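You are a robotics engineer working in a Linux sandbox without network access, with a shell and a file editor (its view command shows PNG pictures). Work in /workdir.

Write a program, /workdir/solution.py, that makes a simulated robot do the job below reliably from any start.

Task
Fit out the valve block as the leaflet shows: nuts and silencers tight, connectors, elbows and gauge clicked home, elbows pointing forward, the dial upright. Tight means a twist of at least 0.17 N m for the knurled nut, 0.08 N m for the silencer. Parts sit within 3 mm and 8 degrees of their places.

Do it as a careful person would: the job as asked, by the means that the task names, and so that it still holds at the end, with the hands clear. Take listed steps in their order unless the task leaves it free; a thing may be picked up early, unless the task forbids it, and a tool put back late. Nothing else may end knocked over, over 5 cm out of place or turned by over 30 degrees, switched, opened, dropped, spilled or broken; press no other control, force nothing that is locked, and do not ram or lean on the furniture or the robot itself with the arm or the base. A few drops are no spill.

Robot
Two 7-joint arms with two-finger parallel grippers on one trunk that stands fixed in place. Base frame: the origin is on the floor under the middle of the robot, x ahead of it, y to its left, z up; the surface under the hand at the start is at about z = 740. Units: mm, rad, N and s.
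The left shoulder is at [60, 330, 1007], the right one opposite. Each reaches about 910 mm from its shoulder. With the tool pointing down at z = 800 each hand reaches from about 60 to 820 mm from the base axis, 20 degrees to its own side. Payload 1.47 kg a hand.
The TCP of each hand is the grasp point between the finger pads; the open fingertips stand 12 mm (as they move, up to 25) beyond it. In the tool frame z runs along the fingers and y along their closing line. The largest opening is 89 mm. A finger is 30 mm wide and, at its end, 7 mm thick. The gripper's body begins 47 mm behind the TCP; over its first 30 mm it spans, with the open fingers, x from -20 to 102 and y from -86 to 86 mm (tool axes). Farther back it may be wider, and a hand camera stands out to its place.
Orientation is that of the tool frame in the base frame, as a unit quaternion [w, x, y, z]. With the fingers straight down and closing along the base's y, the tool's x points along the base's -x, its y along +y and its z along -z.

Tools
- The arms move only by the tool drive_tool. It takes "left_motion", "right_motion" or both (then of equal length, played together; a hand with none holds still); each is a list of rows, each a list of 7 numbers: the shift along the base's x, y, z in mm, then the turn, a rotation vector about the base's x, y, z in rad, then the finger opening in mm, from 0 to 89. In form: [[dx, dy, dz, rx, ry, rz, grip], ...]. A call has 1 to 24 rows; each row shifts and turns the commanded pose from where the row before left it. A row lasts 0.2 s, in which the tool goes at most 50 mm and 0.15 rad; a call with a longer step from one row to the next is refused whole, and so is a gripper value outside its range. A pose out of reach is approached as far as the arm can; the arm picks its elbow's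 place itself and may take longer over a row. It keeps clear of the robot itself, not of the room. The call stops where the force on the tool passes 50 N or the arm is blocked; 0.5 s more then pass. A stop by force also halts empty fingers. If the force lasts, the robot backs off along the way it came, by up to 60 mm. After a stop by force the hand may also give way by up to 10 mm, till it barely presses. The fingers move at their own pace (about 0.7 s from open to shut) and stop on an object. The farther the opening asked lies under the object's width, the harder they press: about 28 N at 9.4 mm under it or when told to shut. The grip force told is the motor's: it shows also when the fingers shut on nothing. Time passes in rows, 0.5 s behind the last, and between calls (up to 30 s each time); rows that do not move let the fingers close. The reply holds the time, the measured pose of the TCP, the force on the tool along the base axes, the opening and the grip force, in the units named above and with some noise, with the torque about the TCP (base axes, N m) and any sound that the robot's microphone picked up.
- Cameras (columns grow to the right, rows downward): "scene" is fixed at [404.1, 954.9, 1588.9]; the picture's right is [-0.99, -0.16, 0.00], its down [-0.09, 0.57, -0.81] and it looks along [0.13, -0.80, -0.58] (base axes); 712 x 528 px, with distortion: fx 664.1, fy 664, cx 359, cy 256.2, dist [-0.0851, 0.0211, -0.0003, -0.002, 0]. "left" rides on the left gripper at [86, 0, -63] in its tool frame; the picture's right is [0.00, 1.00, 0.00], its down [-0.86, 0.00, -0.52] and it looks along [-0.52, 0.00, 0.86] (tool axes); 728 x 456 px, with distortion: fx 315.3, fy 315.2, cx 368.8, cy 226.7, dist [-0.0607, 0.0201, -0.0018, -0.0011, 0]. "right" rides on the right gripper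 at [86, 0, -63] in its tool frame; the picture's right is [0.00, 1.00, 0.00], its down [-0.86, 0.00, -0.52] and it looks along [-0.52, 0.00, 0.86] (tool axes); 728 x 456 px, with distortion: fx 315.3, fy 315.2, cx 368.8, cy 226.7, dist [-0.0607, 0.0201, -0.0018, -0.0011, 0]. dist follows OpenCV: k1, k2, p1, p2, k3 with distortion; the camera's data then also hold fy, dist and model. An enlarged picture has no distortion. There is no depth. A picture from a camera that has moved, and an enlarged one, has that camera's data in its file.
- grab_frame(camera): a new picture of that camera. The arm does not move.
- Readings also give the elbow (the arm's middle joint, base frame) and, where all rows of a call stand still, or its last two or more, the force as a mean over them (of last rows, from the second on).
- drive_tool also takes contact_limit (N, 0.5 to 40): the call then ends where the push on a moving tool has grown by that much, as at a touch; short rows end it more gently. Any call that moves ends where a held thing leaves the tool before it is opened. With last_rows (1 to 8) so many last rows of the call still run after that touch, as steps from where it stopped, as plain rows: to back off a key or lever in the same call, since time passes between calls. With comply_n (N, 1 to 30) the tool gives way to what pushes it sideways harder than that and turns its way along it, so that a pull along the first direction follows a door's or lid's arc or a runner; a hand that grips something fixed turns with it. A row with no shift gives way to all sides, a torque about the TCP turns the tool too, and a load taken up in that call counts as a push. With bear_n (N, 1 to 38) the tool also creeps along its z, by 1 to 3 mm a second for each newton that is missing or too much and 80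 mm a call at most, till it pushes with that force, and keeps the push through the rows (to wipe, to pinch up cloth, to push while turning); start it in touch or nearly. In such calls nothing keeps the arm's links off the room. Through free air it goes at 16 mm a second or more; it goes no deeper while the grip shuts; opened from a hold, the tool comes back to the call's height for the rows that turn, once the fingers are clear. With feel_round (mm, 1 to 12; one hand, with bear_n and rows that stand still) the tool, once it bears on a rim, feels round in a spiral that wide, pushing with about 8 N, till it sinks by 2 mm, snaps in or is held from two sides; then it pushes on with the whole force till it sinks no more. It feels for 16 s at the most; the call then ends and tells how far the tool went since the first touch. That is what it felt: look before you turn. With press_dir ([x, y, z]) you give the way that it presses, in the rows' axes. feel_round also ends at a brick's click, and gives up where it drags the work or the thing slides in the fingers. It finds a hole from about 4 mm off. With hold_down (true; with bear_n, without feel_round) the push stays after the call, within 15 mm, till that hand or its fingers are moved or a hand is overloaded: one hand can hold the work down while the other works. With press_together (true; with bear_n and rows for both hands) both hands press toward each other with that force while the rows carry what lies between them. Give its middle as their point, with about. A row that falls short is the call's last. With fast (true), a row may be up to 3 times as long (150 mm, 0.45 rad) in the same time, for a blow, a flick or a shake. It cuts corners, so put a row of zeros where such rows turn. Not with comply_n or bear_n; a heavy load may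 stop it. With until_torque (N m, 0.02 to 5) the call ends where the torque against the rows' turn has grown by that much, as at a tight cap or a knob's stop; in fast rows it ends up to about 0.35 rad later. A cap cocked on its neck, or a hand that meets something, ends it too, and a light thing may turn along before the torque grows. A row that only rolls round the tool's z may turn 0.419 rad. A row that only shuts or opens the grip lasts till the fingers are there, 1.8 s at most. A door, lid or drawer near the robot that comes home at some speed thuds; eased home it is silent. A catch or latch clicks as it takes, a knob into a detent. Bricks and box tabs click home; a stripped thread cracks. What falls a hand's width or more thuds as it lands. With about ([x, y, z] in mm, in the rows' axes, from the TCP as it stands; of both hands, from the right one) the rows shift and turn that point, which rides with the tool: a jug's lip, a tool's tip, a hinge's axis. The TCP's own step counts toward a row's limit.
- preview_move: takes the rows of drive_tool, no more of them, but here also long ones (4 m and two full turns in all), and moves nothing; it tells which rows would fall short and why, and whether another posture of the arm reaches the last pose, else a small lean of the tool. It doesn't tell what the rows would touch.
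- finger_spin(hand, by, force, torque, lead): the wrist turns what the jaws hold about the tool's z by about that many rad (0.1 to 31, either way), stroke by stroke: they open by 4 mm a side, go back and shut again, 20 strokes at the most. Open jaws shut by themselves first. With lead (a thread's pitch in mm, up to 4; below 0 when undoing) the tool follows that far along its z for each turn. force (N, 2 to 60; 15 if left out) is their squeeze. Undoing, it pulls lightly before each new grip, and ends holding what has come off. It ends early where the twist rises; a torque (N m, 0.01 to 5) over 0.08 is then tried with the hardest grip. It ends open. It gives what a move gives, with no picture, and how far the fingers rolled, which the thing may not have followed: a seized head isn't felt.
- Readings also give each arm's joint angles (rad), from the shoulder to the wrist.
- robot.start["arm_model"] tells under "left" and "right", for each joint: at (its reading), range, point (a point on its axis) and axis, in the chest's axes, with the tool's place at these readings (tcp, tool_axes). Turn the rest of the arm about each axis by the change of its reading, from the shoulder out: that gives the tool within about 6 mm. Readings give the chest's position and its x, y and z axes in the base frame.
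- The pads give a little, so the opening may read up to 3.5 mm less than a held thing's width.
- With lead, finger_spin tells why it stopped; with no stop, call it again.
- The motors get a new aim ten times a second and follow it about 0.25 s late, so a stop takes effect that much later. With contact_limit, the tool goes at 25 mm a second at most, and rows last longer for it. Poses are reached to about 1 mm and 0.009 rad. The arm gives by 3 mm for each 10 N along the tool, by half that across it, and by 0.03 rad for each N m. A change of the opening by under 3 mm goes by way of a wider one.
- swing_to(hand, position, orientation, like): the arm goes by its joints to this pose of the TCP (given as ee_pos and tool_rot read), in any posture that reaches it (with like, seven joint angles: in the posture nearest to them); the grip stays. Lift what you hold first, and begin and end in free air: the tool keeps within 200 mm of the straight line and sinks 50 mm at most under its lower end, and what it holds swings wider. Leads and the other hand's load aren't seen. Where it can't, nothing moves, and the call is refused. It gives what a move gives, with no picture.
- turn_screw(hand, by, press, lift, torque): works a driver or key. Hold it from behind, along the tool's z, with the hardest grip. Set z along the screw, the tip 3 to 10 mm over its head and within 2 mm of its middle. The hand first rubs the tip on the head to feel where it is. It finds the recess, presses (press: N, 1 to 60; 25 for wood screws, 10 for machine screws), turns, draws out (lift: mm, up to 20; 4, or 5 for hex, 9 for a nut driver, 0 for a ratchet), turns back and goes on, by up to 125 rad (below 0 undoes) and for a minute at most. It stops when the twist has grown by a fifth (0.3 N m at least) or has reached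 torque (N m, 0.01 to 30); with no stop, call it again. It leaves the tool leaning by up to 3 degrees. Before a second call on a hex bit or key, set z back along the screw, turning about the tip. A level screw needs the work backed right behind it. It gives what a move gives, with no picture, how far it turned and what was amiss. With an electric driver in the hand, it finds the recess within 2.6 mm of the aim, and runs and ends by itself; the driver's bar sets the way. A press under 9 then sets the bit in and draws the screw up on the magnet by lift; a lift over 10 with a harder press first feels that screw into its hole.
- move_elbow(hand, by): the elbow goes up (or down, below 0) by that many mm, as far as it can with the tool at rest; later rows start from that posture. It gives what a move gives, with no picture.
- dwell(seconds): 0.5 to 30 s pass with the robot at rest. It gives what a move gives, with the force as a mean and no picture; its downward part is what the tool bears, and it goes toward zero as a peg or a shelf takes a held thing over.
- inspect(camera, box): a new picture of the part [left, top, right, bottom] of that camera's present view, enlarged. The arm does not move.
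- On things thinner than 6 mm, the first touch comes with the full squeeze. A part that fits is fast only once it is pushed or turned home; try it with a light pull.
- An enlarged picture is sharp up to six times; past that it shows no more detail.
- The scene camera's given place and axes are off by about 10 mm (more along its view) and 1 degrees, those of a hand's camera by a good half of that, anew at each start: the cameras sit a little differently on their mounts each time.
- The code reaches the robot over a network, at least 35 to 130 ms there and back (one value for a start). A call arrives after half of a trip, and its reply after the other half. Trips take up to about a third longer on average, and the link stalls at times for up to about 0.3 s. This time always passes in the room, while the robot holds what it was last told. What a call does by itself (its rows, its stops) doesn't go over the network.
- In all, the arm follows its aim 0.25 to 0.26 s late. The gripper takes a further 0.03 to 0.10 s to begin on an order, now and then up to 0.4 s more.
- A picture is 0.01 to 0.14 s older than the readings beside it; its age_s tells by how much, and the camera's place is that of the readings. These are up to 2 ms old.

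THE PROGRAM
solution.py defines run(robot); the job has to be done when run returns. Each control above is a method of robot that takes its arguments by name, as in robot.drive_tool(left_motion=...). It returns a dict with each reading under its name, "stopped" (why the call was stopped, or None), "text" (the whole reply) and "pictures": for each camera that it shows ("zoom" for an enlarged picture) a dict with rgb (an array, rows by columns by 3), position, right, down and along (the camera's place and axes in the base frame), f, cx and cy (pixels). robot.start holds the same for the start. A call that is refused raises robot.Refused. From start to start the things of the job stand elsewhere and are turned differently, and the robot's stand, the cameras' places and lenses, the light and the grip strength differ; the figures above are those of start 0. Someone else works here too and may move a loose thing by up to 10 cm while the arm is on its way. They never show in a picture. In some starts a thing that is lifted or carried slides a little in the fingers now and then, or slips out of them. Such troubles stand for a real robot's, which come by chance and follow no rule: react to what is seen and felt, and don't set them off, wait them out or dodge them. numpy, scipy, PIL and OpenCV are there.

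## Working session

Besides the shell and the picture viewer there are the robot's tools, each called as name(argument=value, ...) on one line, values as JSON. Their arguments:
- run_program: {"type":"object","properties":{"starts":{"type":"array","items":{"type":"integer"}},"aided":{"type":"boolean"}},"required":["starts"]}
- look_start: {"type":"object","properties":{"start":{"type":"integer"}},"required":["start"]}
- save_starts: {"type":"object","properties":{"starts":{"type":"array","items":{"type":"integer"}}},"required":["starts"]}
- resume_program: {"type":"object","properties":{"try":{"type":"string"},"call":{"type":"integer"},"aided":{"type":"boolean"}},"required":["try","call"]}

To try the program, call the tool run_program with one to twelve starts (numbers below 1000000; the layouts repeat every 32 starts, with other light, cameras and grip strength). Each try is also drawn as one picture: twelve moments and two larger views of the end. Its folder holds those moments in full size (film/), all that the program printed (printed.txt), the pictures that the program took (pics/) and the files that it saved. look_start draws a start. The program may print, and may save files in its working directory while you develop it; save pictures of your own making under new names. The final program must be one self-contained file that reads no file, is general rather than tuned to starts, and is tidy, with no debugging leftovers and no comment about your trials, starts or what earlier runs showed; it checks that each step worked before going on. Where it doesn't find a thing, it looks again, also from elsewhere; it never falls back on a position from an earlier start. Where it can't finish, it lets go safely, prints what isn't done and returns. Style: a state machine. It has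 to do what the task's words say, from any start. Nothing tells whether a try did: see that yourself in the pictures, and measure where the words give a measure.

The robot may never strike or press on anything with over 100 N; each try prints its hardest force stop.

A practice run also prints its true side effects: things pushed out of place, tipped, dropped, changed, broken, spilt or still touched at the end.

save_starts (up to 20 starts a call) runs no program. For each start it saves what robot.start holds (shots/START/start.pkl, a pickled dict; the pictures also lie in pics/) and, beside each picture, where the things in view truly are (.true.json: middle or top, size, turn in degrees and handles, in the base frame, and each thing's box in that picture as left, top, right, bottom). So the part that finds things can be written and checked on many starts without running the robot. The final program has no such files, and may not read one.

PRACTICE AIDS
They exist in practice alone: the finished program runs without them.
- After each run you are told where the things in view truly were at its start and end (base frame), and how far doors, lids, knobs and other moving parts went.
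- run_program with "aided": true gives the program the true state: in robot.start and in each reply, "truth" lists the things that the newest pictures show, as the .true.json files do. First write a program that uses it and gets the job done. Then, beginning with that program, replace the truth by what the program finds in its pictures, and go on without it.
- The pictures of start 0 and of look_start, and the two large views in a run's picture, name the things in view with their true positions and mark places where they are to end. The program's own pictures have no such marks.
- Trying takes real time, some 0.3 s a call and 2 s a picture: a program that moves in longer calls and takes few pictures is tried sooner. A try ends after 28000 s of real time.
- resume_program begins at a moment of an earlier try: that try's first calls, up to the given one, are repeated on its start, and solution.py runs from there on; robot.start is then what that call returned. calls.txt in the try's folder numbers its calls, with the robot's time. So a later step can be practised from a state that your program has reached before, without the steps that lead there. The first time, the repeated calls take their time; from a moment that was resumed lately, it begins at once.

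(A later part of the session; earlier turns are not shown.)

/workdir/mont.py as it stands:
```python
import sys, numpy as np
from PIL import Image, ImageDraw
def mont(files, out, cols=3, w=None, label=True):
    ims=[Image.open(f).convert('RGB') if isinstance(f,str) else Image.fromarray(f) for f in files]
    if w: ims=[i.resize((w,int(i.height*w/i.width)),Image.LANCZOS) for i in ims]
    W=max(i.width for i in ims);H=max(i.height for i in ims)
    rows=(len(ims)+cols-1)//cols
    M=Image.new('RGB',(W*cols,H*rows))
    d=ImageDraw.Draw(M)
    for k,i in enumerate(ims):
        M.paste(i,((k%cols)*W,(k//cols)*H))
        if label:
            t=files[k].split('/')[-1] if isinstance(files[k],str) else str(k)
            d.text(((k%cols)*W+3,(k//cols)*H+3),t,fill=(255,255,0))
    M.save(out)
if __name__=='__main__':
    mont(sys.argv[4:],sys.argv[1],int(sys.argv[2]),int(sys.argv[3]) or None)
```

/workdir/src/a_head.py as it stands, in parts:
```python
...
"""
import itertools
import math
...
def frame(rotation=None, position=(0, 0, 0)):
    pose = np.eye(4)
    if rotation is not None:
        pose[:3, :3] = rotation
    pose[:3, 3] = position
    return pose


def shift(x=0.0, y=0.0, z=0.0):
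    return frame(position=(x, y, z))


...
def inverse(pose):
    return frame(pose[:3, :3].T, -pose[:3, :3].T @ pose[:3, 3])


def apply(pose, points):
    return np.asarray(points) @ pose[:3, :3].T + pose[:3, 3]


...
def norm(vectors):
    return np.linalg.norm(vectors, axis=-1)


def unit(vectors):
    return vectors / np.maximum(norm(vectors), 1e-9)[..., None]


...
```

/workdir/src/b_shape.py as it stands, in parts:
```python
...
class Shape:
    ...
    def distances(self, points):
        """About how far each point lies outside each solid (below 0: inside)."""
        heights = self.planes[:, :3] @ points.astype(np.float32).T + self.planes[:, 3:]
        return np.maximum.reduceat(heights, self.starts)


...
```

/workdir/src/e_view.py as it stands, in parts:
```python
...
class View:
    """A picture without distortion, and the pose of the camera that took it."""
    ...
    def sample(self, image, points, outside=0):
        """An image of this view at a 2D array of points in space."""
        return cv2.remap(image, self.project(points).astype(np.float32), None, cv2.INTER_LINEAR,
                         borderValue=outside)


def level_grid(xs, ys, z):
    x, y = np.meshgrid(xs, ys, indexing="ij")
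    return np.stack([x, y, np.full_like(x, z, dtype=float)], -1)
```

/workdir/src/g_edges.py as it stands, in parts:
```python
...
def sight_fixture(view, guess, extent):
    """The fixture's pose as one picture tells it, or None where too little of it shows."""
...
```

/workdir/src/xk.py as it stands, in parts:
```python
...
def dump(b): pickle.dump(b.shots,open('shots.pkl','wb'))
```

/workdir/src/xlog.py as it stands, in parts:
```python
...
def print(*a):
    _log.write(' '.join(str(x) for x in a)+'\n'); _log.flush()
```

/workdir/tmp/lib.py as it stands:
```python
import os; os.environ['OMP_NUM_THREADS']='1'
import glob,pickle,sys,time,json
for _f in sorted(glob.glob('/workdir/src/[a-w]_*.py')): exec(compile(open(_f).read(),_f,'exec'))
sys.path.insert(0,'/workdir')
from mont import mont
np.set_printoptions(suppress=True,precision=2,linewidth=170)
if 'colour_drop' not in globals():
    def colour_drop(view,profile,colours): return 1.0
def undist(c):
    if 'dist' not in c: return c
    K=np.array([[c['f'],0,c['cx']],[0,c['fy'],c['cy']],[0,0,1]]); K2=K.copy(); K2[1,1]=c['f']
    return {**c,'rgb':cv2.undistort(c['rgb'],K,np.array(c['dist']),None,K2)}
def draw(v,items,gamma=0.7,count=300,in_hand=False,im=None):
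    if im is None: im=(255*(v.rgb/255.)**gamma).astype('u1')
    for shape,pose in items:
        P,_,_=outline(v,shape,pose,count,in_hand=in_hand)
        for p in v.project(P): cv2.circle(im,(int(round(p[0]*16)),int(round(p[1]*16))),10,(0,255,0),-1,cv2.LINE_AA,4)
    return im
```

```bash
cd /workdir/runs/011_start1; cat log.txt | sed 's/  */ /g; s/; the commanded pose now lies on the row.s line, as far along as the tool got//; s/rerr.*stop None//' | cut -c1-420;  python3 ../../mont.py ../../tmp/m.png 5 384 v*.png
```

```text
swing left [ 350 400 1100] -> [ 349.7 400.2 1099.7]  t 6.0 real 3.5 t: 6.0 fkerr [ 0.4 -0.8 -0. ]
swing right [310. 53.4 889.7] -> [309.7 53.8 889.4]  t 9.8 real 3.0 t: 9.8 fkerr [ 0.7 -0.5 -0.5]
zoom real 1.3
fit 0.9884476 [ 0.17 -1.13 -0.13] [-0. -0. -0.01]
grip t 11.2 blk [-210.52 193.31 119.92] F [-0.7, 0.3, 0.5] Tq [-0.02, -0.02, -0.03] w 45.6 0.0 q7 -0.033 stop None | 
go t 12.5 blk [-209.88 192.25 40.32] F [-0.6, 0.2, 0.9] Tq [0.0, -0.01, -0.01] w 45.6 0.0 q7 -0.017 stop None | 
 err [0.5 0.29 0.46] [-1.95 3.49 -1.36]
go t 14.3 blk [-212.04 193.22 9.42] F [0.8, -0.5, -0.2] Tq [-0.01, -0.01, -0.03] w 45.6 0.0 q7 -0.026 stop None | 
 err [-1.6 1.29 -0.44] [-1.95 3.49 -1.36]
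grip t 15.8 blk [-211.84 192.92 9.52] F [0.3, -0.4, -0.1] Tq [0.01, -0.03, 0.0] w 30.1 28.1 q7 -0.028 stop None | 
still t 16.9 blk [-211.84 192.92 9.52] F [-0.2, 0.0, 0.3] Tq [0.01, 0.0, -0.01] w 30.1 27.4 q7 -0.028 stop None | 
go t 18.3 blk [-210.84 192.4 109.22] F [-0.7, -0.1, -0.9] Tq [0.01, -0.01, 0.02] w 30.1 27.9 q7 -0.026 stop None | 
 err [-0.6 0.39 -0.64] [-1.95 3.49 -1.36]
zoom real 1.3
inhand 0.9060648 [ 0.03 1.81 39.33] [ 0.3 0.31 39.47] [ 8.19 -31.71 -0.47] sd [ 0.23 0.29 0.46 17.42 14.38 6.46]
swing right [ 549.2 -168. 927.4] -> [ 549. -168.6 927.5]  t 22.5 real 4.2 t: 22.5 fkerr [0.6 0.1 0.6]
swing right [ 549.2 -168. 857.4] -> [ 548.5 -167.9 857.5]  t 23.6 real 1.7 t: 23.6 fkerr [ 0.5 -1.2 -0.3]
swing right [ 549.2 -168. 857.4] -> [ 548.9 -167.8 857.7]  t 24.4 real 0.8 t: 24.4 fkerr [ 0.6 -1.1 -0.8]
zoom real 1.3
fixture 0.96436816 [-0.14 0.51 -0.16]
go t 28.6 blk [ 29.28 -26.73 39.41] F [-0.1, 0.3, 3.9] Tq [-0.03, -0.05, -0.01] w 30.1 27.8 q7 -2.847 stop None | 
 err [-0.13 0.82 0.96] [-4.69 -6.18 -2.94]
 part rel seat [ 0.12 0.64 -0.05] [-4.68 -6.2 -2.93]
bear t 30.8 blk [ 29.38 -26.63 39.41] F [-0.6, -0.1, 7.5] Tq [-0.09, -0.09, -0.03] w 30.1 28.2 q7 -2.845 stop None | 
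 part rel seat [ 0.3 0.66 -0.05] [-6.71 -8.2 -4.9 ]
grip t 32.6 blk [ 29.18 -26.73 39.31] F [-0.2, 0.0, 0.5] Tq [-0.01, -0.02, -0.03] w 42.1 0.0 q7 -2.843 stop None | 
go t 33.8 blk [ 27.41 -26.68 104.91] F [-0.3, -1.1, 0.5] Tq [0.0, -0.03, 0.01] w 42.1 0.1 q7 -2.833 stop None | 
 err [-2.1 -0.1 -4.5] [ 2.05 7.99 -0.02]
zoom real 1.7
SEATED 1.0 [ 0.15 -0.09 -1.18] [ 0. -0. -0.01]
swing right [ 456. -141. 877.9] -> [ 455.4 -141.4 878.1]  t 35.3 real 1.0 t: 35.3 fkerr [-0.1 -0.5 -0.8]
zoom real 1.3
fit 0.9993608 [ 0.23 -0.19 -0.01] [ 0. -0. -0.06]
grip t 36.8 blk [-63.87 -1.1 108.07] F [0.5, -0.4, 0.2] Tq [0.02, -0.01, 0.02] w 39.6 0.0 q7 -2.697 stop None | 
go t 38.0 blk [-62.04 -1.95 25.87] F [0.3, -0.1, -0.4] Tq [-0.03, 0.0, -0.02] w 39.6 0.1 q7 -2.698 stop None | 
 err [ 1.68 -0.91 -2.2 ] [ 2. 0. -2.]
go t 39.0 blk [-62.44 -1.65 24.37] F [1.1, 0.0, 0.8] Tq [0.01, -0.05, -0.02] w 39.6 0.0 q7 -2.697 stop stopped in row 1 (right hand): the force on the tool changed by as much as was asked | 
 err [ 1.28 -0.61 26.3 ] [ 0. -2. -2.]
grip t 40.2 blk [-62.64 -1.65 24.47] F [-0.3, 0.6, 1.3] Tq [-0.03, -0.01, -0.04] w 0.0 22.3 q7 -2.697 stop None | 
still t 41.4 blk [-62.54 -1.65 24.47] F [-0.9, 0.5, 0.7] Tq [0.06, 0.0, 0.02] w 0.0 22.4 q7 -2.697 stop None | 
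go t 42.8 blk [-63.14 -0.88 123.67] F [-0.3, 0.3, -0.4] Tq [-0.01, 0.01, 0.04] w 0.0 22.4 q7 -2.697 stop None | 
 err [-0.9 0.7 -0.7] [ 2. -0. 0.]
zoom real 1.3
inhand 0.32793117 [ 1.28 0.5 54.31] [ 0.94 -0.22 55.28] [-0.78 27.24 -3.16] sd [ 1.22 0.22 1.48 40.35 41.7 172.99]
swing right [ 547. -167.4 942.3] -> [ 547. -167.5 941.8]  t 44.1 real 0.9 t: 44.1 fkerr [0.3 0.1 0.1]
swing right [ 547. -167.4 872.3] -> [ 547.5 -167.3 872.6]  t 45.2 real 1.4 t: 45.2 fkerr [ 0.2 -0.2 -0.2]
zoom real 1.3
fixture 0.7967632 [-0.11 0.03 -0.23]
go t 47.4 blk [ 27.48 -26.29 89.81] F [0.7, -0.8, -0.7] Tq [-0.01, 0.01, 0.01] w 0.0 22.4 q7 -2.864 stop None | 
 err [0.15 0.59 0.53] [ 1.32 1.14 -1.2 ]
 part rel seat [0.09 0.67 0.53] [ 1.31 1.14 -1.21]
feel t 66.0 blk [ 28.72 -21.81 70.01] F [-1.7, -1.1, 5.7] Tq [-0.12, 0.12, 0.02] w 0.0 22.5 q7 -2.855 stop None | the right tool went since the first touch: [1.0, 4.2, 0.0]
 part rel seat [ 1.11 5.04 -19.28] [-0.8 5.08 -1.23]
zoom real 1.6
spin t 68.2 blk [ 28.42 -22.01 70.91] F [0.1, 0.2, 0.3] Tq [0.02, 0.02, -0.01] w 0.0 23.0 q7 -2.854 stop the jaws are shut, and hold nothing | fingers rolled: 0.0 / strokes: 0
 part rel seat [ 0.92 4.95 -18.38] [ 1.25 3.14 -1.2 ]
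zoom real 1.3
spin t 70.3 blk [ 28.42 -22.11 70.91] F [-0.5, 0.4, 0.7] Tq [0.02, -0.01, -0.05] w 0.0 23.2 q7 -2.854 stop the jaws are shut, and hold nothing | fingers rolled: 0.0 / strokes: 0
 part rel seat [ 0.92 4.85 -18.38] [ 1.25 3.14 -1.2 ]
zoom real 1.2
spin t 72.5 blk [ 28.42 -22.11 70.91] F [0.9, -0.3, 0.4] Tq [0.0, -0.01, 0.02] w 0.0 23.4 q7 -2.854 stop the jaws are shut, and hold nothing | fingers rolled: 0.0 / strokes: 0
 part rel seat [ 0.92 4.85 -18.38] [ 1.25 3.14 -1.2 ]
zoom real 1.6
spin t 74.7 blk [ 28.42 -22.11 70.91] F [-1.0, -0.3, -0.9] Tq [-0.04, 0.01, 0.01] w 0.0 22.4 q7 -2.854 stop the jaws are shut, and hold nothing | fingers rolled: 0.0 / strokes: 0
 part rel seat [ 0.92 4.85 -18.38] [ 1.25 3.14 -1.2 ]
zoom real 1.3
grip t 76.0 blk [ 28.42 -22.11 70.91] F [-0.1, 0.4, -0.3] Tq [0.05, 0.0, -0.01] w 36.2 0.2 q7 -2.854 stop None | 
go t 77.1 blk [ 29.16 -21.45 140.4 ] F [1.0, 0.1, -0.4] Tq [-0.04, 0.05, -0.02] w 36.2 0.0 q7 -2.854 stop None | 
 err [ 0.6 0.6 -0.5] [ 0.05 -2. -0. ]
zoom real 1.2
SEATED 0.2114523 [ 0.01 -0.08 0.03] [0. 0. 0.01]
swing right [ 422. -272.3 883. ] -> [ 422.3 -272.4 883. ]  t 79.5 real 1.5 t: 79.5 fkerr [ 0.1 -0.2 0.1]
zoom real 1.5
fit 0.9937781 [-0.51 -0.45 -0.05] [ 0. 0. -0.]
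grip t 81.8 blk [ -97.01 -132.41 113.34] F [0.2, 0.0, 0.3] Tq [0.04, -0.02, -0.01] w 38.1 0.1 q7 -2.971 stop None | 
go t 83.0 blk [ -96.38 -130.86 33.13] F [0.2, 0.1, -0.3] Tq [0.0, 0.02, -0.03] w 38.1 0.0 q7 -3.037 stop None | 
 err [ 1.57 1.82 -0.12] [ 0.06 -2. 3.19]
go t 84.6 blk [ -98.71 -130.98 16.64] F [-0.2, 0.0, 1.1] Tq [-0.04, 0.01, 0.01] w 38.1 0.3 q7 -3.058 stop stopped in row 3 (right hand): the force on the tool changed by as much as was asked | 
 err [-0.73 1.72 13.38] [-1.93 -2.06 3.19]
grip t 85.8 blk [ -98.81 -131.08 16.54] F [0.4, -0.1, -0.5] Tq [0.0, -0.01, -0.01] w 0.0 22.2 q7 -3.058 stop None | 
still t 86.9 blk [ -98.81 -131.08 16.64] F [-0.7, 0.3, 0.5] Tq [0.03, 0.01, -0.02] w 0.0 22.7 q7 -3.058 stop None | 
go t 88.3 blk [ -98.51 -132.31 115.44] F [0.6, -0.1, 0.3] Tq [-0.01, 0.03, 0.02] w 0.0 21.8 q7 -2.969 stop None | 
 err [ 0. -1.4 -1.2] [ 0.14 -4. 0. ]
zoom real 1.3
inhand 0.4823975 [-4.6 -1.58 46.36] [-9.08 -1.77 47.77] [-54.1 -84.15 29.84] sd [ 0.86 0.16 0.95 16.4 24.56 19.62]
swing right [ 512.5 -163.1 909.1] -> [ 512.4 -163.9 909.7]  t 90.8 real 1.5 t: 90.8 fkerr [ 0.1 -0.2 -0. ]
swing right [ 512.5 -163.1 839.1] -> [ 512.3 -163.4 839. ]  t 92.5 real 1.7 t: 92.5 fkerr [-0.1 0.5 -0.3]
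zoom real 1.3
fixture 0.95819515 [-0.3 -0.04 0.07]
go t 94.4 blk [ -6.89 -22.33 61.08] F [-0.4, -0.6, 0.5] Tq [0.0, 0.01, 0.02] w 0.0 22.2 q7 -2.787 stop None | 
 err [0.38 0.42 0.9 ] [-0.14 -3.3 2.72]
 part rel seat [0.55 0.43 0.91] [-0.12 -3.3 2.73]
bear5 t 96.2 blk [ -8.32 -23.25 48.18] F [0.8, 0.2, 0.7] Tq [0.0, 0.0, 0.02] w 0.0 22.8 q7 -2.787 stop None | 
 part rel seat [ -0.87 -0.49 -11.98] [-0.12 -3.3 2.73]
bear10 t 97.9 blk [ -7.43 -22.55 43.88] F [-1.8, -0.4, 10.0] Tq [-0.02, -0.04, -0.03] w 0.0 21.9 q7 -2.784 stop None | 
 part rel seat [ 0.41 0.33 -16.25] [ 2.1 -11.19 4.87]
bear15 t 99.7 blk [ -7.43 -22.55 43.88] F [-3.7, -1.2, 14.5] Tq [-0.08, -0.11, 0.01] w 0.0 21.9 q7 -2.78 stop None | 
 part rel seat [ 0.5 0.22 -16.23] [ 0.06 -13.28 3.01]
bear20 t 101.5 blk [ -7.53 -22.55 43.78] F [-7.2, -1.0, 22.3] Tq [-0.09, -0.02, -0.04] w 0.0 21.5 q7 -2.78 stop None | 
 part rel seat [ 0.59 0.32 -16.31] [ 2.13 -17.24 3.04]
bear28 t 103.2 blk [ -7.53 -22.55 43.78] F [-10.5, -3.0, 27.8] Tq [-0.16, -0.02, -0.08] w 0.0 22.3 q7 -2.779 stop None | 
 part rel seat [ 0.68 0.42 -16.31] [ 4.16 -19.2 3.02]
pull t 104.2 blk [ -8.22 -23.45 44.28] F [0.9, 0.4, 0.7] Tq [0.01, 0.0, 0.0] w 0.0 22.1 q7 -2.786 stop stopped in row 2 (right hand): the force on the tool changed by as much as was asked | 
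 err [-0.7 -0.9 -3.5] [-0.19 11.99 -0.31]
 part rel seat [ -0.59 -0.49 -15.88] [ 3.94 -7.22 2.67]
go t 108.0 blk [ -7.59 -24.44 59.28] F [0.6, 0.2, -0.7] Tq [-0.01, -0.04, 0.0] w 0.0 22.4 q7 -2.784 stop None | 
 err [-0.32 -1.68 -0.9 ] [-4.42 6.66 0.64]
grip t 109.2 blk [ -7.59 -24.44 59.28] F [-0.3, 0.0, 0.1] Tq [0.02, -0.02, -0.02] w 32.2 0.0 q7 -2.777 stop None | 
go t 110.4 blk [ -8.25 -24.89 129.88] F [0.6, 0.7, -0.4] Tq [0.0, -0.01, 0.02] w 32.2 0.0 q7 -2.782 stop None | 
 err [-1.12 -2.18 -0.3 ] [-4.68 6.35 -7.38]
zoom real 1.3
SEATED 0.40219724 [-0.12 0.1 -1.24] [-0. 0. -0.04]
swing right [293.8 -94.8 894.3] -> [293.7 -95.2 894.7]  t 113.7 real 2.3 t: 113.7 fkerr [ 0. 0.1 -0.2]
zoom real 1.3
fit 0.9411718 [0.22 0.04 0.1 ] [ 0. -0. 0.04]
grip t 114.9 blk [-226.1 44.56 125.16] F [-0.8, 0.3, 1.0] Tq [0.02, -0.02, -0.01] w 54.3 0.1 q7 -0.796 stop None | 
go t 116.0 blk [-225.76 46.4 46.76] F [0.0, 0.2, 1.1] Tq [0.0, 0.04, -0.02] w 54.3 0.1 q7 -0.789 stop None | 
 err [0.28 1.56 1.91] [-2.83 2.83 -3.63]
go t 117.8 blk [-226.02 45.88 17.06] F [-0.3, 1.0, 0.0] Tq [-0.01, 0.02, 0.05] w 54.3 0.1 q7 -0.784 stop None | 
 err [0.08 1.06 2.21] [-1.41 1.41 -3.63]
grip t 119.3 blk [-226.32 45.88 16.96] F [0.3, -0.3, 0.2] Tq [0.02, -0.03, 0.01] w 39.6 27.6 q7 -0.784 stop None | 
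still t 120.5 blk [-226.32 45.88 16.96] F [-0.2, -0.1, -1.1] Tq [-0.01, 0.0, 0.0] w 39.6 27.6 q7 -0.784 stop None | 
go t 121.8 blk [-227.22 44.15 114.46] F [-0.5, 0.1, 0.1] Tq [0.0, 0.0, 0.01] w 39.6 27.5 q7 -0.798 stop None | 
 err [-1.32 -0.74 -0.39] [-1.41 1.41 -3.63]
zoom real 1.8
inhand 0.90800935 [-1.02 0.26 27. ] [-0.39 0.18 26.34] [ 9.95 15.78 6.75] sd [ 0.12 0.34 0.27 7.46 8.8 28.5 ]
swing right [492. -9.4 891.3] -> [492.5 -9.6 891.7]  t 123.9 real 2.8 t: 123.9 fkerr [ 0. 0. -0.4]
swing right [492. -9.4 821.3] -> [492.2 -9.3 821.4]  t 125.0 real 1.3 t: 125.0 fkerr [ 0.8 -0.3 0.6]
zoom real 1.7
fixture 0.9932859 [-0.48 0.14 0.21]
go t 127.7 blk [-28.77 131.27 36.71] F [0.3, 1.7, -1.3] Tq [0.09, 0.0, -0.02] w 39.6 27.6 q7 -0.859 stop stopped in row 9 (right hand): the force on the tool changed by as much as was asked | heard: snap
 err [-0.41 0.41 2.38] [ 1.15 0.07 -2.09]
 part rel seat [-0.41 0.44 2.38] [ 1.15 0.07 -2.09]
bear5 t 129.5 blk [-28.77 131.27 36.71] F [-0.8, -0.9, 4.8] Tq [-0.01, 0.08, 0.0] w 39.6 27.9 q7 -0.857 stop None | 
 part rel seat [-0.41 0.37 2.38] [-1.68 0.12 -2.1 ]
bear10 t 131.3 blk [-28.77 131.27 36.61] F [-4.0, -2.2, 9.3] Tq [-0.05, 0.14, 0.02] w 39.6 28.2 q7 -0.857 stop None | 
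 part rel seat [-0.41 0.37 2.28] [-1.68 0.12 -2.1 ]
bear15 t 133.0 blk [-28.77 131.37 36.61] F [-6.5, -4.8, 15.0] Tq [-0.09, 0.21, 0.02] w 39.6 27.5 q7 -0.857 stop None | 
 part rel seat [-0.41 0.47 2.28] [-1.68 0.12 -2.1 ]
bear20 t 134.8 blk [-28.77 131.27 36.61] F [-7.5, -4.8, 20.4] Tq [-0.14, 0.31, 0.0] w 39.6 27.9 q7 -0.857 stop None | 
 part rel seat [-0.41 0.37 2.28] [-1.68 0.12 -2.1 ]
bear28 t 136.6 blk [-28.67 131.27 36.61] F [-12.2, -7.9, 27.3] Tq [-0.19, 0.37, -0.01] w 39.6 28.1 q7 -0.857 stop None | 
 part rel seat [-0.31 0.37 2.28] [-1.68 0.12 -2.1 ]
pull t 137.5 blk [-28.77 131.27 36.61] F [0.0, 0.8, 0.2] Tq [-0.01, 0.02, -0.01] w 39.6 28.1 q7 -0.853 stop stopped in row 2 (right hand): the force on the tool changed by as much as was asked | 
 err [-0.1 0. -4. ] [-1.44 -1.38 0.01]
 part rel seat [-0.37 0.33 2.29] [-3.12 -1.27 -2.09]
go t 138.7 blk [-28.77 131.27 36.61] F [-0.4, 2.5, 1.7] Tq [0.0, 0.07, -0.04] w 39.6 27.2 q7 -0.855 stop None | 
 err [-0.41 0.41 2.28] [-1.67 0.13 -2.1 ]
grip t 139.7 blk [-27.97 130.67 34.5 ] F [0.6, -0.1, 0.3] Tq [-0.01, 0.03, -0.02] w 50.3 0.0 q7 -0.866 stop None | 
go t 141.6 blk [-30.23 130.82 105.61] F [-0.3, -0.2, -0.4] Tq [0.01, -0.02, 0.02] w 50.3 0.0 q7 -0.866 stop None | 
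 err [-2.01 -0.09 1.28] [2.57 1.5 3.56]
zoom real 1.3
SEATED 0.93346786 [-0.49 -0.11 1.69] [ 0. -0. -0.05]
swing right [ 522. -297. 890.] -> [ 521.1 -296.6 889.5]  t 143.5 real 1.4 t: 143.5 fkerr [ 0.4 -0.5 0.2]
zoom real 1.3
swing right [ 522. -297. 890.] -> [ 521.7 -295.7 889.7]  t 145.9 real 1.4 t: 145.9 fkerr [ 0.5 -0.7 -0.4]
zoom real 1.7
0.9181399 [[ -0.34 0.94 -0.04 520.39]
 [ -0.94 -0.35 -0.06 -303.56]
 [ -0.07 0.02 1. 759.44]
 [ 0. 0. 0. 1. ]]
```

View /workdir/tmp/m.png

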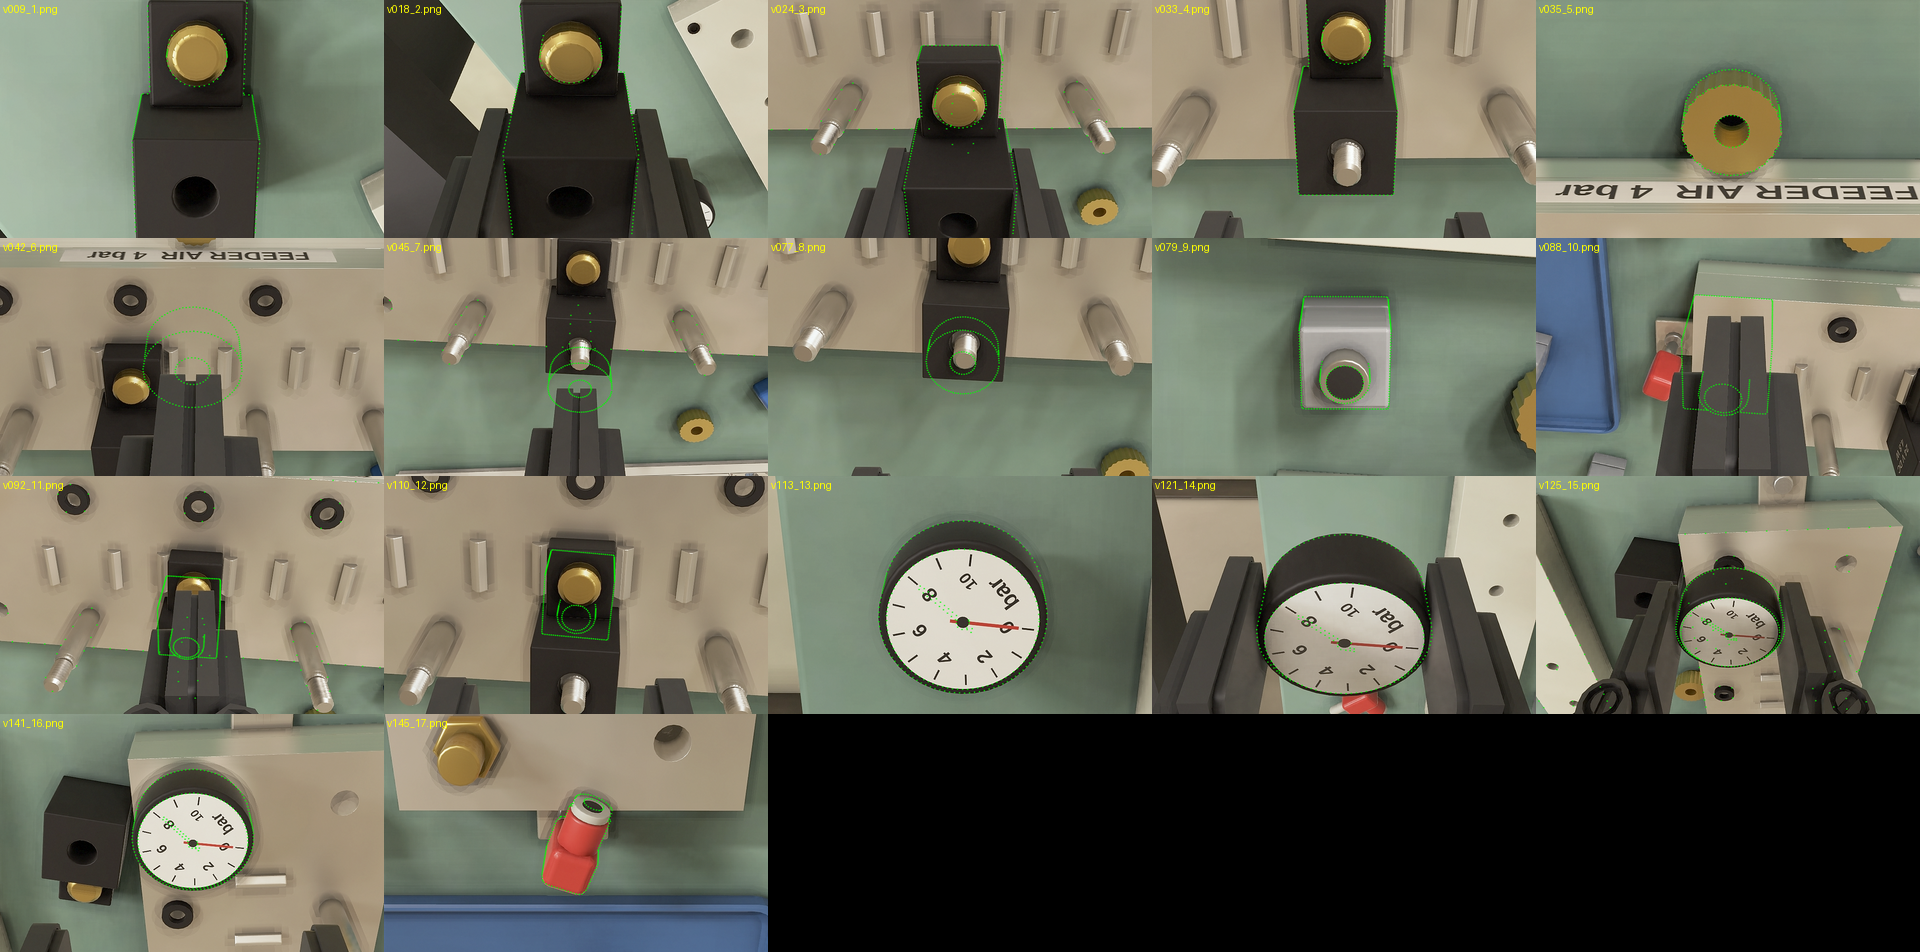

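```bash
cd /workdir; cat > tmp/a.py <<'E'
exec(open('tmp/lib.py').read())
ims=[];Fs={}
for n in range(16):
    s=pickle.load(open(f'shots/{n}/start.pkl','rb'))
    out=[]
    for h in ('right','left'):
        v=View(undist(s['pictures'][h]),h,np.eye(4),89)
        f=sight_fixture(v,shift(570,-140,770),200)
        if f: out.append(f)
    F=max(out,key=lambda f:f.support).pose; Fs[n]=F
    print(n,F[:3,3],[round(float(f.support),2) for f in out])
    v=View(undist(s['pictures']['scene']),'scene',np.eye(4),89)
    G=level_grid(np.arange(-800,400,3.),np.arange(0,800,3.),0)
    P=np.stack([G[...,0],np.full(G.shape[:2],-407.),G[...,1]-30],-1).transpose(1,0,2)[::-1,::-1]
    ims.append(v.sample(v.rgb,apply(shift(*F[:2,3],770),P)))
pickle.dump(Fs,open('tmp/Fs.pkl','wb'))
mont(ims,'tmp/m.png',4,400)
print(s['arm_model']['right']); print(s['arm_model']['left']['range'],s['arm_model']['left']['axis'])
E
python3 tmp/a.py
```

```text
0 [ 661.08 -143.89  774.01] [0.95, 0.93]
1 [ 520.16 -195.64  770.88] [0.7]
2 [478.35 -87.95 763.63] [0.9, 0.86]
3 [672.28 -94.88 772.15] [0.98, 0.92]
4 [ 670.49 -193.28  766.21] [0.9, 0.92]
5 [616.7  -90.94 776.7 ] [0.97, 0.89]
6 [ 518.89 -143.93  773.6 ] [0.92, 0.91]
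7 [ 623.01 -182.58  777.88] [0.96, 0.93]
8 [ 621.37 -192.17  766.77] [0.8, 0.91]
9 [ 573.25 -149.24  779.5 ] [0.91, 0.87]
10 [630.03 -88.69 763.65] [0.93, 0.87]
11 [568.96 -90.56 781.47] [0.88, 0.82]
12 [ 665.6  -137.7   767.84] [0.94, 0.94]
13 [ 617.41 -134.44  761.95] [0.53, 0.81]
14 [ 565.98 -138.82  773.39] [0.92, 0.88]
15 [571.59 -86.58 770.74] [0.92, 0.88]
{'at': [-1.07896, -0.40684, 0.77388, 1.96803, 0.28135, 1.47637, 2.76687], 'range': [[-3.05433, 3.05433], [-2.02458, 2.05949], [-3.05433, 3.05433], [-0.05236, 3.15905], [-3.05433, 3.05433], [-1.65806, 3.10669], [-3.05433, 3.05433]], 'point': [[60.0, -330.0, 0.0], [60.0, -330.0, 0.0], [5.3, -227.8, 269.1], [53.9, -240.9, 283.9], [385.6, -348.3, 325.7], [385.6, -348.3, 325.7], [456.3, -376.1, 228.7]], 'axis': [[0.0, 0.0, 1.0], [0.8815, 0.4723, 0.0], [-0.1869, 0.3488, 0.9184], [0.3273, 0.9035, -0.2765], [0.9264, -0.3645, -0.0944], [0.3661, 0.9306, -0.0001], [-0.0001, 0.0, -1.0]], 'slides': [False, False, False, False, False, False, False], 'tcp': [456.3, -376.1, 78.9], 'tool_axes': [[-1.0, 0.0001, 0.0001], [0.0001, 1.0, 0.0], [-0.0001, 0.0, -1.0]]}
[[-3.05433, 3.05433], [-2.02458, 2.05949], [-3.05433, 3.05433], [-0.05236, 3.15905], [-3.05433, 3.05433], [-1.65806, 3.10669], [-3.05433, 3.05433]] [[0.0, 0.0, -1.0], [0.4196, 0.9077, 0.0], [-0.1151, 0.0532, -0.9919], [0.6302, 0.7758, -0.0315], [-0.7744, 0.631, 0.0463], [0.6317, 0.7752, 0.0], [0.0, -0.0001, 1.0]]
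```

View /workdir/tmp/m.png

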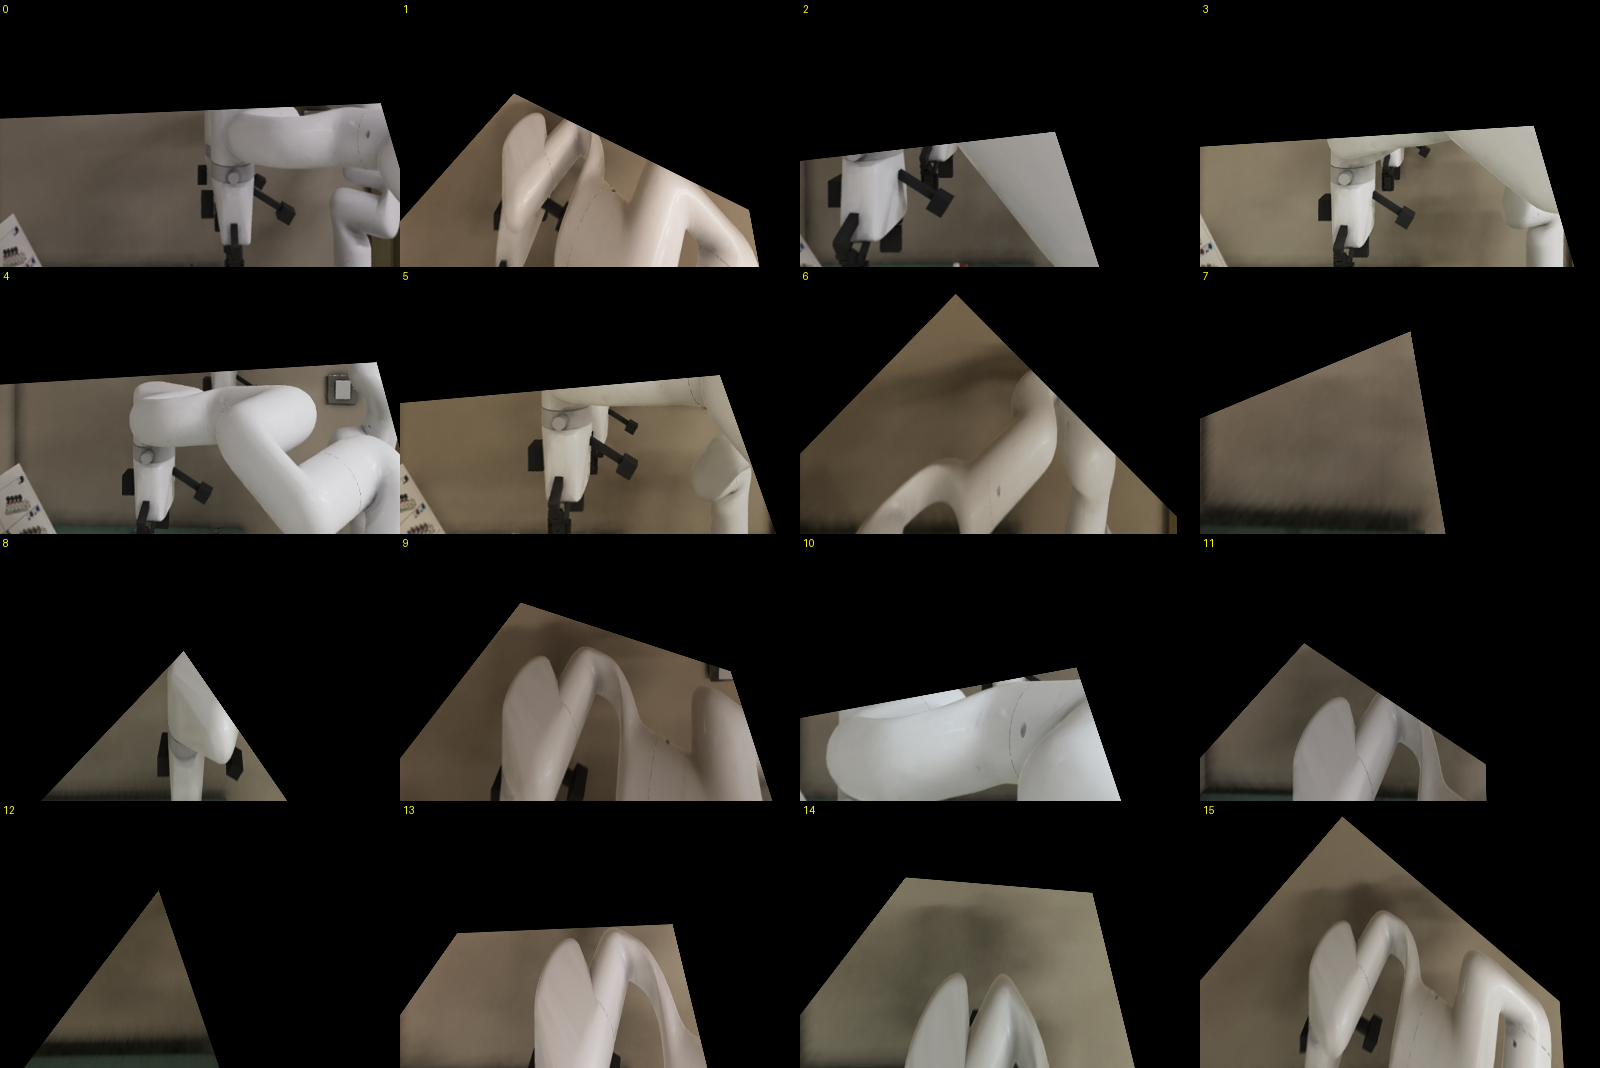

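```bash
cd /workdir; cat > src/i_chain.py <<'E'
# -------------------------------------------------------------------------------- kinematics

DOWN = frame(np.diag([-1.0, 1.0, -1.0]))
# Balls that cover the right arm's links: link, place from the shoulder with all joints at 0, radius.
ARM_BALLS = np.array([(1, 0, 85, 0, 62), (1, 0, 75, 70, 55), (1, 0, 30, 140, 55), (2, 0, 0, 200, 55),
                      (2, 52.5, 5, 293, 62), (3, 52.5, -75, 293, 55), (3, 20, -65, 350, 52),
                      (3, -10, -25, 400, 52), (4, -25, 0, 470, 48), (4, -25, -45, 530, 38),
                      (4, -25, -80, 580, 35), (4, -25, -72, 635, 42), (5, -25, 5, 635, 50),
                      (5, -101, 0, 635, 46), (5, -101, 0, 690, 42)])


class Chain:
    """The seven joints of an arm. Its methods take many postures or poses at a time."""

    def __init__(self, model, chest):
        self.limits = np.array(model["range"]) + (0.1, -0.1)
        self.limits[3, 0], self.limits[4] = 0.7, (-1.9, 1.9)
        self.set_joints(unit(np.array(model["axis"])) @ chest[:3, :3].T, apply(chest, model["point"]))
        undo = self.links(-np.array([model["at"]]))[0]
        tool = frame(Rotation.from_matrix(np.array(model["tool_axes"]).T).as_matrix(), model["tcp"])
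        self.tool = undo[6] @ chest @ tool
        self.set_joints(np.einsum("jab,jb->ja", undo[:, :3, :3], self.axes),
                        np.einsum("jab,jb->ja", undo[:, :3, :3], self.points) + undo[:, :3, 3])
        self.shoulder = self.points[1]
        self.ball_places = self.shoulder + ARM_BALLS[:, 1:4] * (1, -np.sign(self.shoulder[1]), 1)

    def set_joints(self, axes, points):
        self.axes, self.points = axes, points
        self.twists = np.zeros((7, 4, 4))
        self.twists[:, :3, :3] = np.cross(np.eye(3), axes[:, None])
        self.twists[:, :3, 3] = np.cross(points, axes)

    def links(self, joints):
        """How each link is moved from where it lies with all joints at 0."""
        angles = joints[..., None, None]
        moved = np.eye(4) + np.sin(angles) * self.twists + (1 - np.cos(angles)) * (self.twists @ self.twists)
        for k in range(1, 7):
            moved[:, k] = moved[:, k - 1] @ moved[:, k]
        return moved

    def tool_poses(self, joints):
        return self.links(joints)[:, 6] @ self.tool

    def balls(self, joints):
        moved = self.links(joints)[:, ARM_BALLS[:, 0].astype(int)]
        return np.einsum("nkab,kb->nka", moved[..., :3, :3], self.ball_places) + moved[..., :3, 3]

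    def solve(self, poses, swivel=0.0):
        """Postures for poses of the tool, with the third joint at swivel, and which of them exist."""
        free = [0, 1, 3, 4, 5]
        outward = poses[:, :3, 3] - 200 * poses[:, :3, 2] - self.shoulder
        joints = np.tile([0.0, 0.0, swivel, 2.0, 0.0, 1.0, 0.0], (len(poses), 1))
        joints[:, 0] = np.arctan2(outward[:, 1], outward[:, 0]) * self.axes[0, 2] - swivel
        for _ in range(18):
            links = self.links(joints)
            tools = links[:, 6] @ self.tool
            errors = np.hstack([(poses[:, :3, 3] - tools[:, :3, 3]) / 300, poses[:, :3, 2] - tools[:, :3, 2]])
            axes = np.einsum("njab,jb->nja", links[:, free, :3, :3], self.axes[free])
            points = np.einsum("njab,jb->nja", links[:, free, :3, :3], self.points[free]) + links[:, free, :3, 3]
            slopes = np.concatenate([np.cross(axes, tools[:, None, :3, 3] - points) / 300,
                                     np.cross(axes, tools[:, None, :3, 2])], 2)
            steps = np.linalg.solve(slopes @ slopes.transpose(0, 2, 1) + 2e-3 * np.eye(5), slopes @ errors[..., None])
            joints[:, free] += steps[..., 0] / np.maximum(1, np.abs(steps).max(1) / 0.5)
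            joints = np.clip(joints, *self.limits.T)
        roll = np.einsum("nab,na->nb", tools[:, :3, :2], poses[:, :3, 0])
        joints[:, 6] = np.arctan2(roll[:, 1], roll[:, 0]) * np.sign(self.axes[6] @ self.tool[:3, 2])
        return joints, (norm(errors) < 0.004) & (np.abs(joints[:, 6]) < self.limits[6, 1])


E
cat > src/j_room.py <<'E'
# --------------------------------------------------------------------------------- obstacles

class Relief:
    """The height of whatever stands on the bench, over a square round a point."""

    def __init__(self, items, centre, radius, cell, floor):
        self.cell, self.corner = cell, np.asarray(centre[:2], float) - radius
        size = int(2 * radius / cell) + 1
        self.heights = np.full((size, size), floor, np.float32)
        self.grown = {0: self.heights}
        for shape, pose in items:
            if np.abs(apply(pose, shape.centre)[:2] - centre[:2]).max() < radius + shape.radius:
                for solid in shape.solids:
                    self.add(solid, pose)

    def add(self, solid, pose):
        cells = (apply(pose, solid.corners)[:, :2] - self.corner) / self.cell
        low = np.maximum(np.floor(cells.min(0)), 0).astype(int)
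        high = np.minimum(np.ceil(cells.max(0)) + 1, len(self.heights)).astype(int)
        if (high <= low).any():
            return
        planes = (solid.planes @ inverse(pose)).astype(np.float32)
        xs, ys = (np.float32(self.corner[k] + self.cell * np.arange(low[k], high[k])) for k in (0, 1))
        slack = 0.35 * self.cell * norm(planes[:, :2]) - planes[:, 3]
        rise = np.where(np.abs(planes[:, 2]) < 1e-4, 1e-4, planes[:, 2])
        levels = (slack - planes[:, 0] * xs[:, None, None] - planes[:, 1] * ys[:, None]) / rise
        top, bottom = levels[..., rise > 0].min(2), levels[..., rise < 0].max(2)
        patch = self.heights[low[0]:high[0], low[1]:high[1]]
        np.maximum(patch, np.where(top >= bottom, top, 0), out=patch)

    def at(self, points, margin=0):
        """The greatest height within a margin to the side of each point."""
        if margin not in self.grown:
            reach = np.arange(-int(margin / self.cell), int(margin / self.cell) + 1) * self.cell
            kernel = (np.hypot(*np.meshgrid(reach, reach)) <= margin + 0.01).astype(np.uint8)
            self.grown[margin] = cv2.dilate(self.heights, kernel)
        cells = np.clip((points[..., :2] - self.corner) / self.cell + 0.5, 0, len(self.heights) - 1).astype(np.int32)
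        return self.grown[margin][cells[..., 0], cells[..., 1]]

    def clears(self, points, margin, over):
        """For rows of points: whether all of a row stand clear of the relief."""
        return (points[..., 2] - self.at(points, margin)).min(-1) >= over


def spread_out(poses, points):
    """The same points at each of many poses."""
    return np.float32(points) @ np.float32(poses[:, :3, :3]).transpose(0, 2, 1) + np.float32(poses[:, None, :3, 3])


def distance_to(items, points):
    """About how far points, in an array of any shape, lie from the nearest of some items."""
    flat = points.reshape(-1, 3)
    return np.min([shape.distances(apply(inverse(pose), flat)).min(0) for shape, pose in items], 0).reshape(
        points.shape[:-1])


E
cat > src/d_hand.py <<'E'
# ---------------------------------------------------------------------------------- the hand

CAMERA_IN_TOOL = frame(np.array([[0, -0.85603, -0.51693], [1, 0, 0], [0, -0.51693, 0.85603]]), (86, 0, -63))
WIDEST = 89.0


def fingertip(opening):
    """How far the fingertips stand beyond the TCP: they ride on links 55 mm long."""
    return math.sqrt(55 ** 2 - (opening / 2 - 9) ** 2) - 30


def finger_pieces(opening):
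    """Corners of the pads, their backs and the links, in the tool frame."""
    tip, gap = fingertip(opening), opening / 2
    knee_y, knee_z = 51 + 0.44 * opening, -35 - 0.35 * opening
    link = [(x, y, z) for x in (-13, 13) for y, z in
            ((gap + 3, tip - 46), (gap + 13, tip - 39), (knee_y, knee_z + 2), (knee_y, knee_z - 6), (30, -85))]
    left = [box((-15, 15), (gap, gap + 7), (tip - 40, tip)),
            box((-8, 8), (gap + 6, gap + 13), (tip - 46, tip - 7.5)), np.array(link)]
    return left + [piece * (1, -1, 1) for piece in left]


HAND_BODY = [np.vstack([box((-25, 25), (-50, 50), (-48, -47)), box((-36, 36), (-46, 46), (-150, -120))]),
             rod(39, -215, -150, sides=8),
             box((-56, -30), (-18, 18), (-122, -79)),
             box((72, 107), (-15, 15), (-97, -57)),
             np.vstack([box((30, 40), (-8, 8), (-128, -114)), box((72, 82), (-8, 8), (-97, -83))])]


def skin(pieces, spacing):
    """Points along the edges and across the faces of convex pieces."""
    points = []
    for corners in pieces:
        triangles = corners[ConvexHull(corners).simplices]
        for start, end in zip(triangles.reshape(-1, 3), np.roll(triangles, 1, 1).reshape(-1, 3)):
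            points.append(np.linspace(start, end, int(norm(end - start) / spacing) + 2))
    points = np.vstack(pieces + points)
    return points[np.unique((points / (0.8 * spacing)).round(), axis=0, return_index=True)[1]]


@functools.lru_cache(None)
def hand_points(opening):
    """Points all over the hand, widely spaced."""
    return skin(finger_pieces(opening) + HAND_BODY, 22)


E
sed -i 's/^import itertools/import functools\nimport itertools/' src/a_head.py
cat > tmp/a.py <<'E'
exec(open('tmp/lib.py').read())
s=pickle.load(open(f'shots/3/start.pkl','rb'))
print(len(hand_points(89)),len(hand_points(20)))
for h in ('right','left'):
    ch=Chain(s['arm_model'][h],frame(np.array(s['chest axes']).T,s['chest position']))
    q=np.array([s[h+'_joint angles']]); print(ch.tool_poses(q)[0][:3,3],s[h+'_ee_pos'],ch.shoulder,ch.balls(q)[0,4],s[h+'_elbow'])
    rng=np.random.default_rng(0)
    Q=np.array([0,0.2,0,1.9,0,1.0,0])+rng.normal(size=(300,7))*[.5,.4,0,.5,.5,.4,1.5]; Q=np.clip(Q,*ch.limits.T)
    P=ch.tool_poses(Q); t=time.time(); q,ok=ch.solve(P); print(time.time()-t,ok.mean(),(np.abs(q-Q).max(1)<0.05).mean(), np.abs(ch.tool_poses(q)-P)[ok].max()); print(Q[~ok][:8])
t=time.time(); r=Relief([(FIXTURE,shift(600,-100,770))],(600,-100),150,1.,740); print(time.time()-t); r.at(np.zeros((1,3)),4);print(time.time()-t)
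t=time.time(); r=Relief([(FIXTURE,shift(600,-100,770))],(600,-100),600,4.,740); print(time.time()-t); r.at(np.zeros((1,3)),12);print(time.time()-t)
E
python3 tmp/a.py
```

```text
277 267
[ 471.27 -403.81 1039.26] [471.5, -403.2, 1039.5] [  60.  -330.1 1006.9] [  67.77 -264.64 1297.22] [65.1, -267.9, 1300.0]Traceback (most recent call last):
  File "/workdir/tmp/a.py", line 9, in <module>
    P=ch.tool_poses(Q); t=time.time(); q,ok=ch.solve(P); print(time.time()-t,ok.mean(),(np.abs(q-Q).max(1)<0.05).mean(), np.abs(ch.tool_poses(q)-P)[ok].max()); print(Q[~ok][:8])
                                            ~~~~~~~~^^^
  File "/workdir/src/i_chain.py", line 59, in solve
    points = np.einsum("njab,jb->nja", links[:, free, :3, :3], self.points[free]) + links[:, free, :3, 3]
             ~~~~~~~~~~~~~~~~~~~~~~~~~~~~~~~~~~~~~~~~~~~~~~~~~~~~~~~~~~~~~~~~~~~~~^~~~~~~~~~~~~~~~~~~~~~~
ValueError: operands could not be broadcast together with shapes (300,5,3) (5,300,3) 
```

```bash
cd /workdir; python3 - <<'E'
s=open('src/i_chain.py').read()
s=s.replace('''            axes = np.einsum("njab,jb->nja", links[:, free, :3, :3], self.axes[free])
            points = np.einsum("njab,jb->nja", links[:, free, :3, :3], self.points[free]) + links[:, free, :3, 3]
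''','''            links = links[:, free]
            axes = np.einsum("njab,jb->nja", links[..., :3, :3], self.axes[free])
            points = np.einsum("njab,jb->nja", links[..., :3, :3], self.points[free]) + links[..., :3, 3]
''')
open('src/i_chain.py','w').write(s)
E
python3 tmp/a.py
```

```text
277 267
[ 471.27 -403.81 1039.26] [471.5, -403.2, 1039.5] [  60.  -330.1 1006.9] [  67.77 -264.64 1297.22] [65.1, -267.9, 1300.0]
0.045510053634643555 0.9866666666666667 0.9933333333333333 0.06805521986484564
[[-0.38  0.18  0.    1.86  0.04  1.36  2.95]
 [ 0.41  0.49  0.    2.48 -0.37  0.67  2.95]
 [-0.32  0.32  0.    1.22 -0.01  1.64  2.95]
 [-0.21 -0.57  0.    0.7   0.59  0.87  1.43]]
[ 462.14   -0.82 1019.28] [463.0, -0.1, 1019.5] [  60.   329.9 1006.9] [ 134.15  271.54 1289.26] [136.7, 278.8, 1285.0]
0.046422719955444336 0.9933333333333333 0.9933333333333333 0.030089839874335667
[[ 0.03  0.17  0.    0.71  0.22  0.44 -2.95]
 [-0.21 -0.57  0.    0.7   0.59  0.87  1.43]]
0.009558439254760742
0.026132583618164062
0.00591278076171875
0.006505012512207031
```

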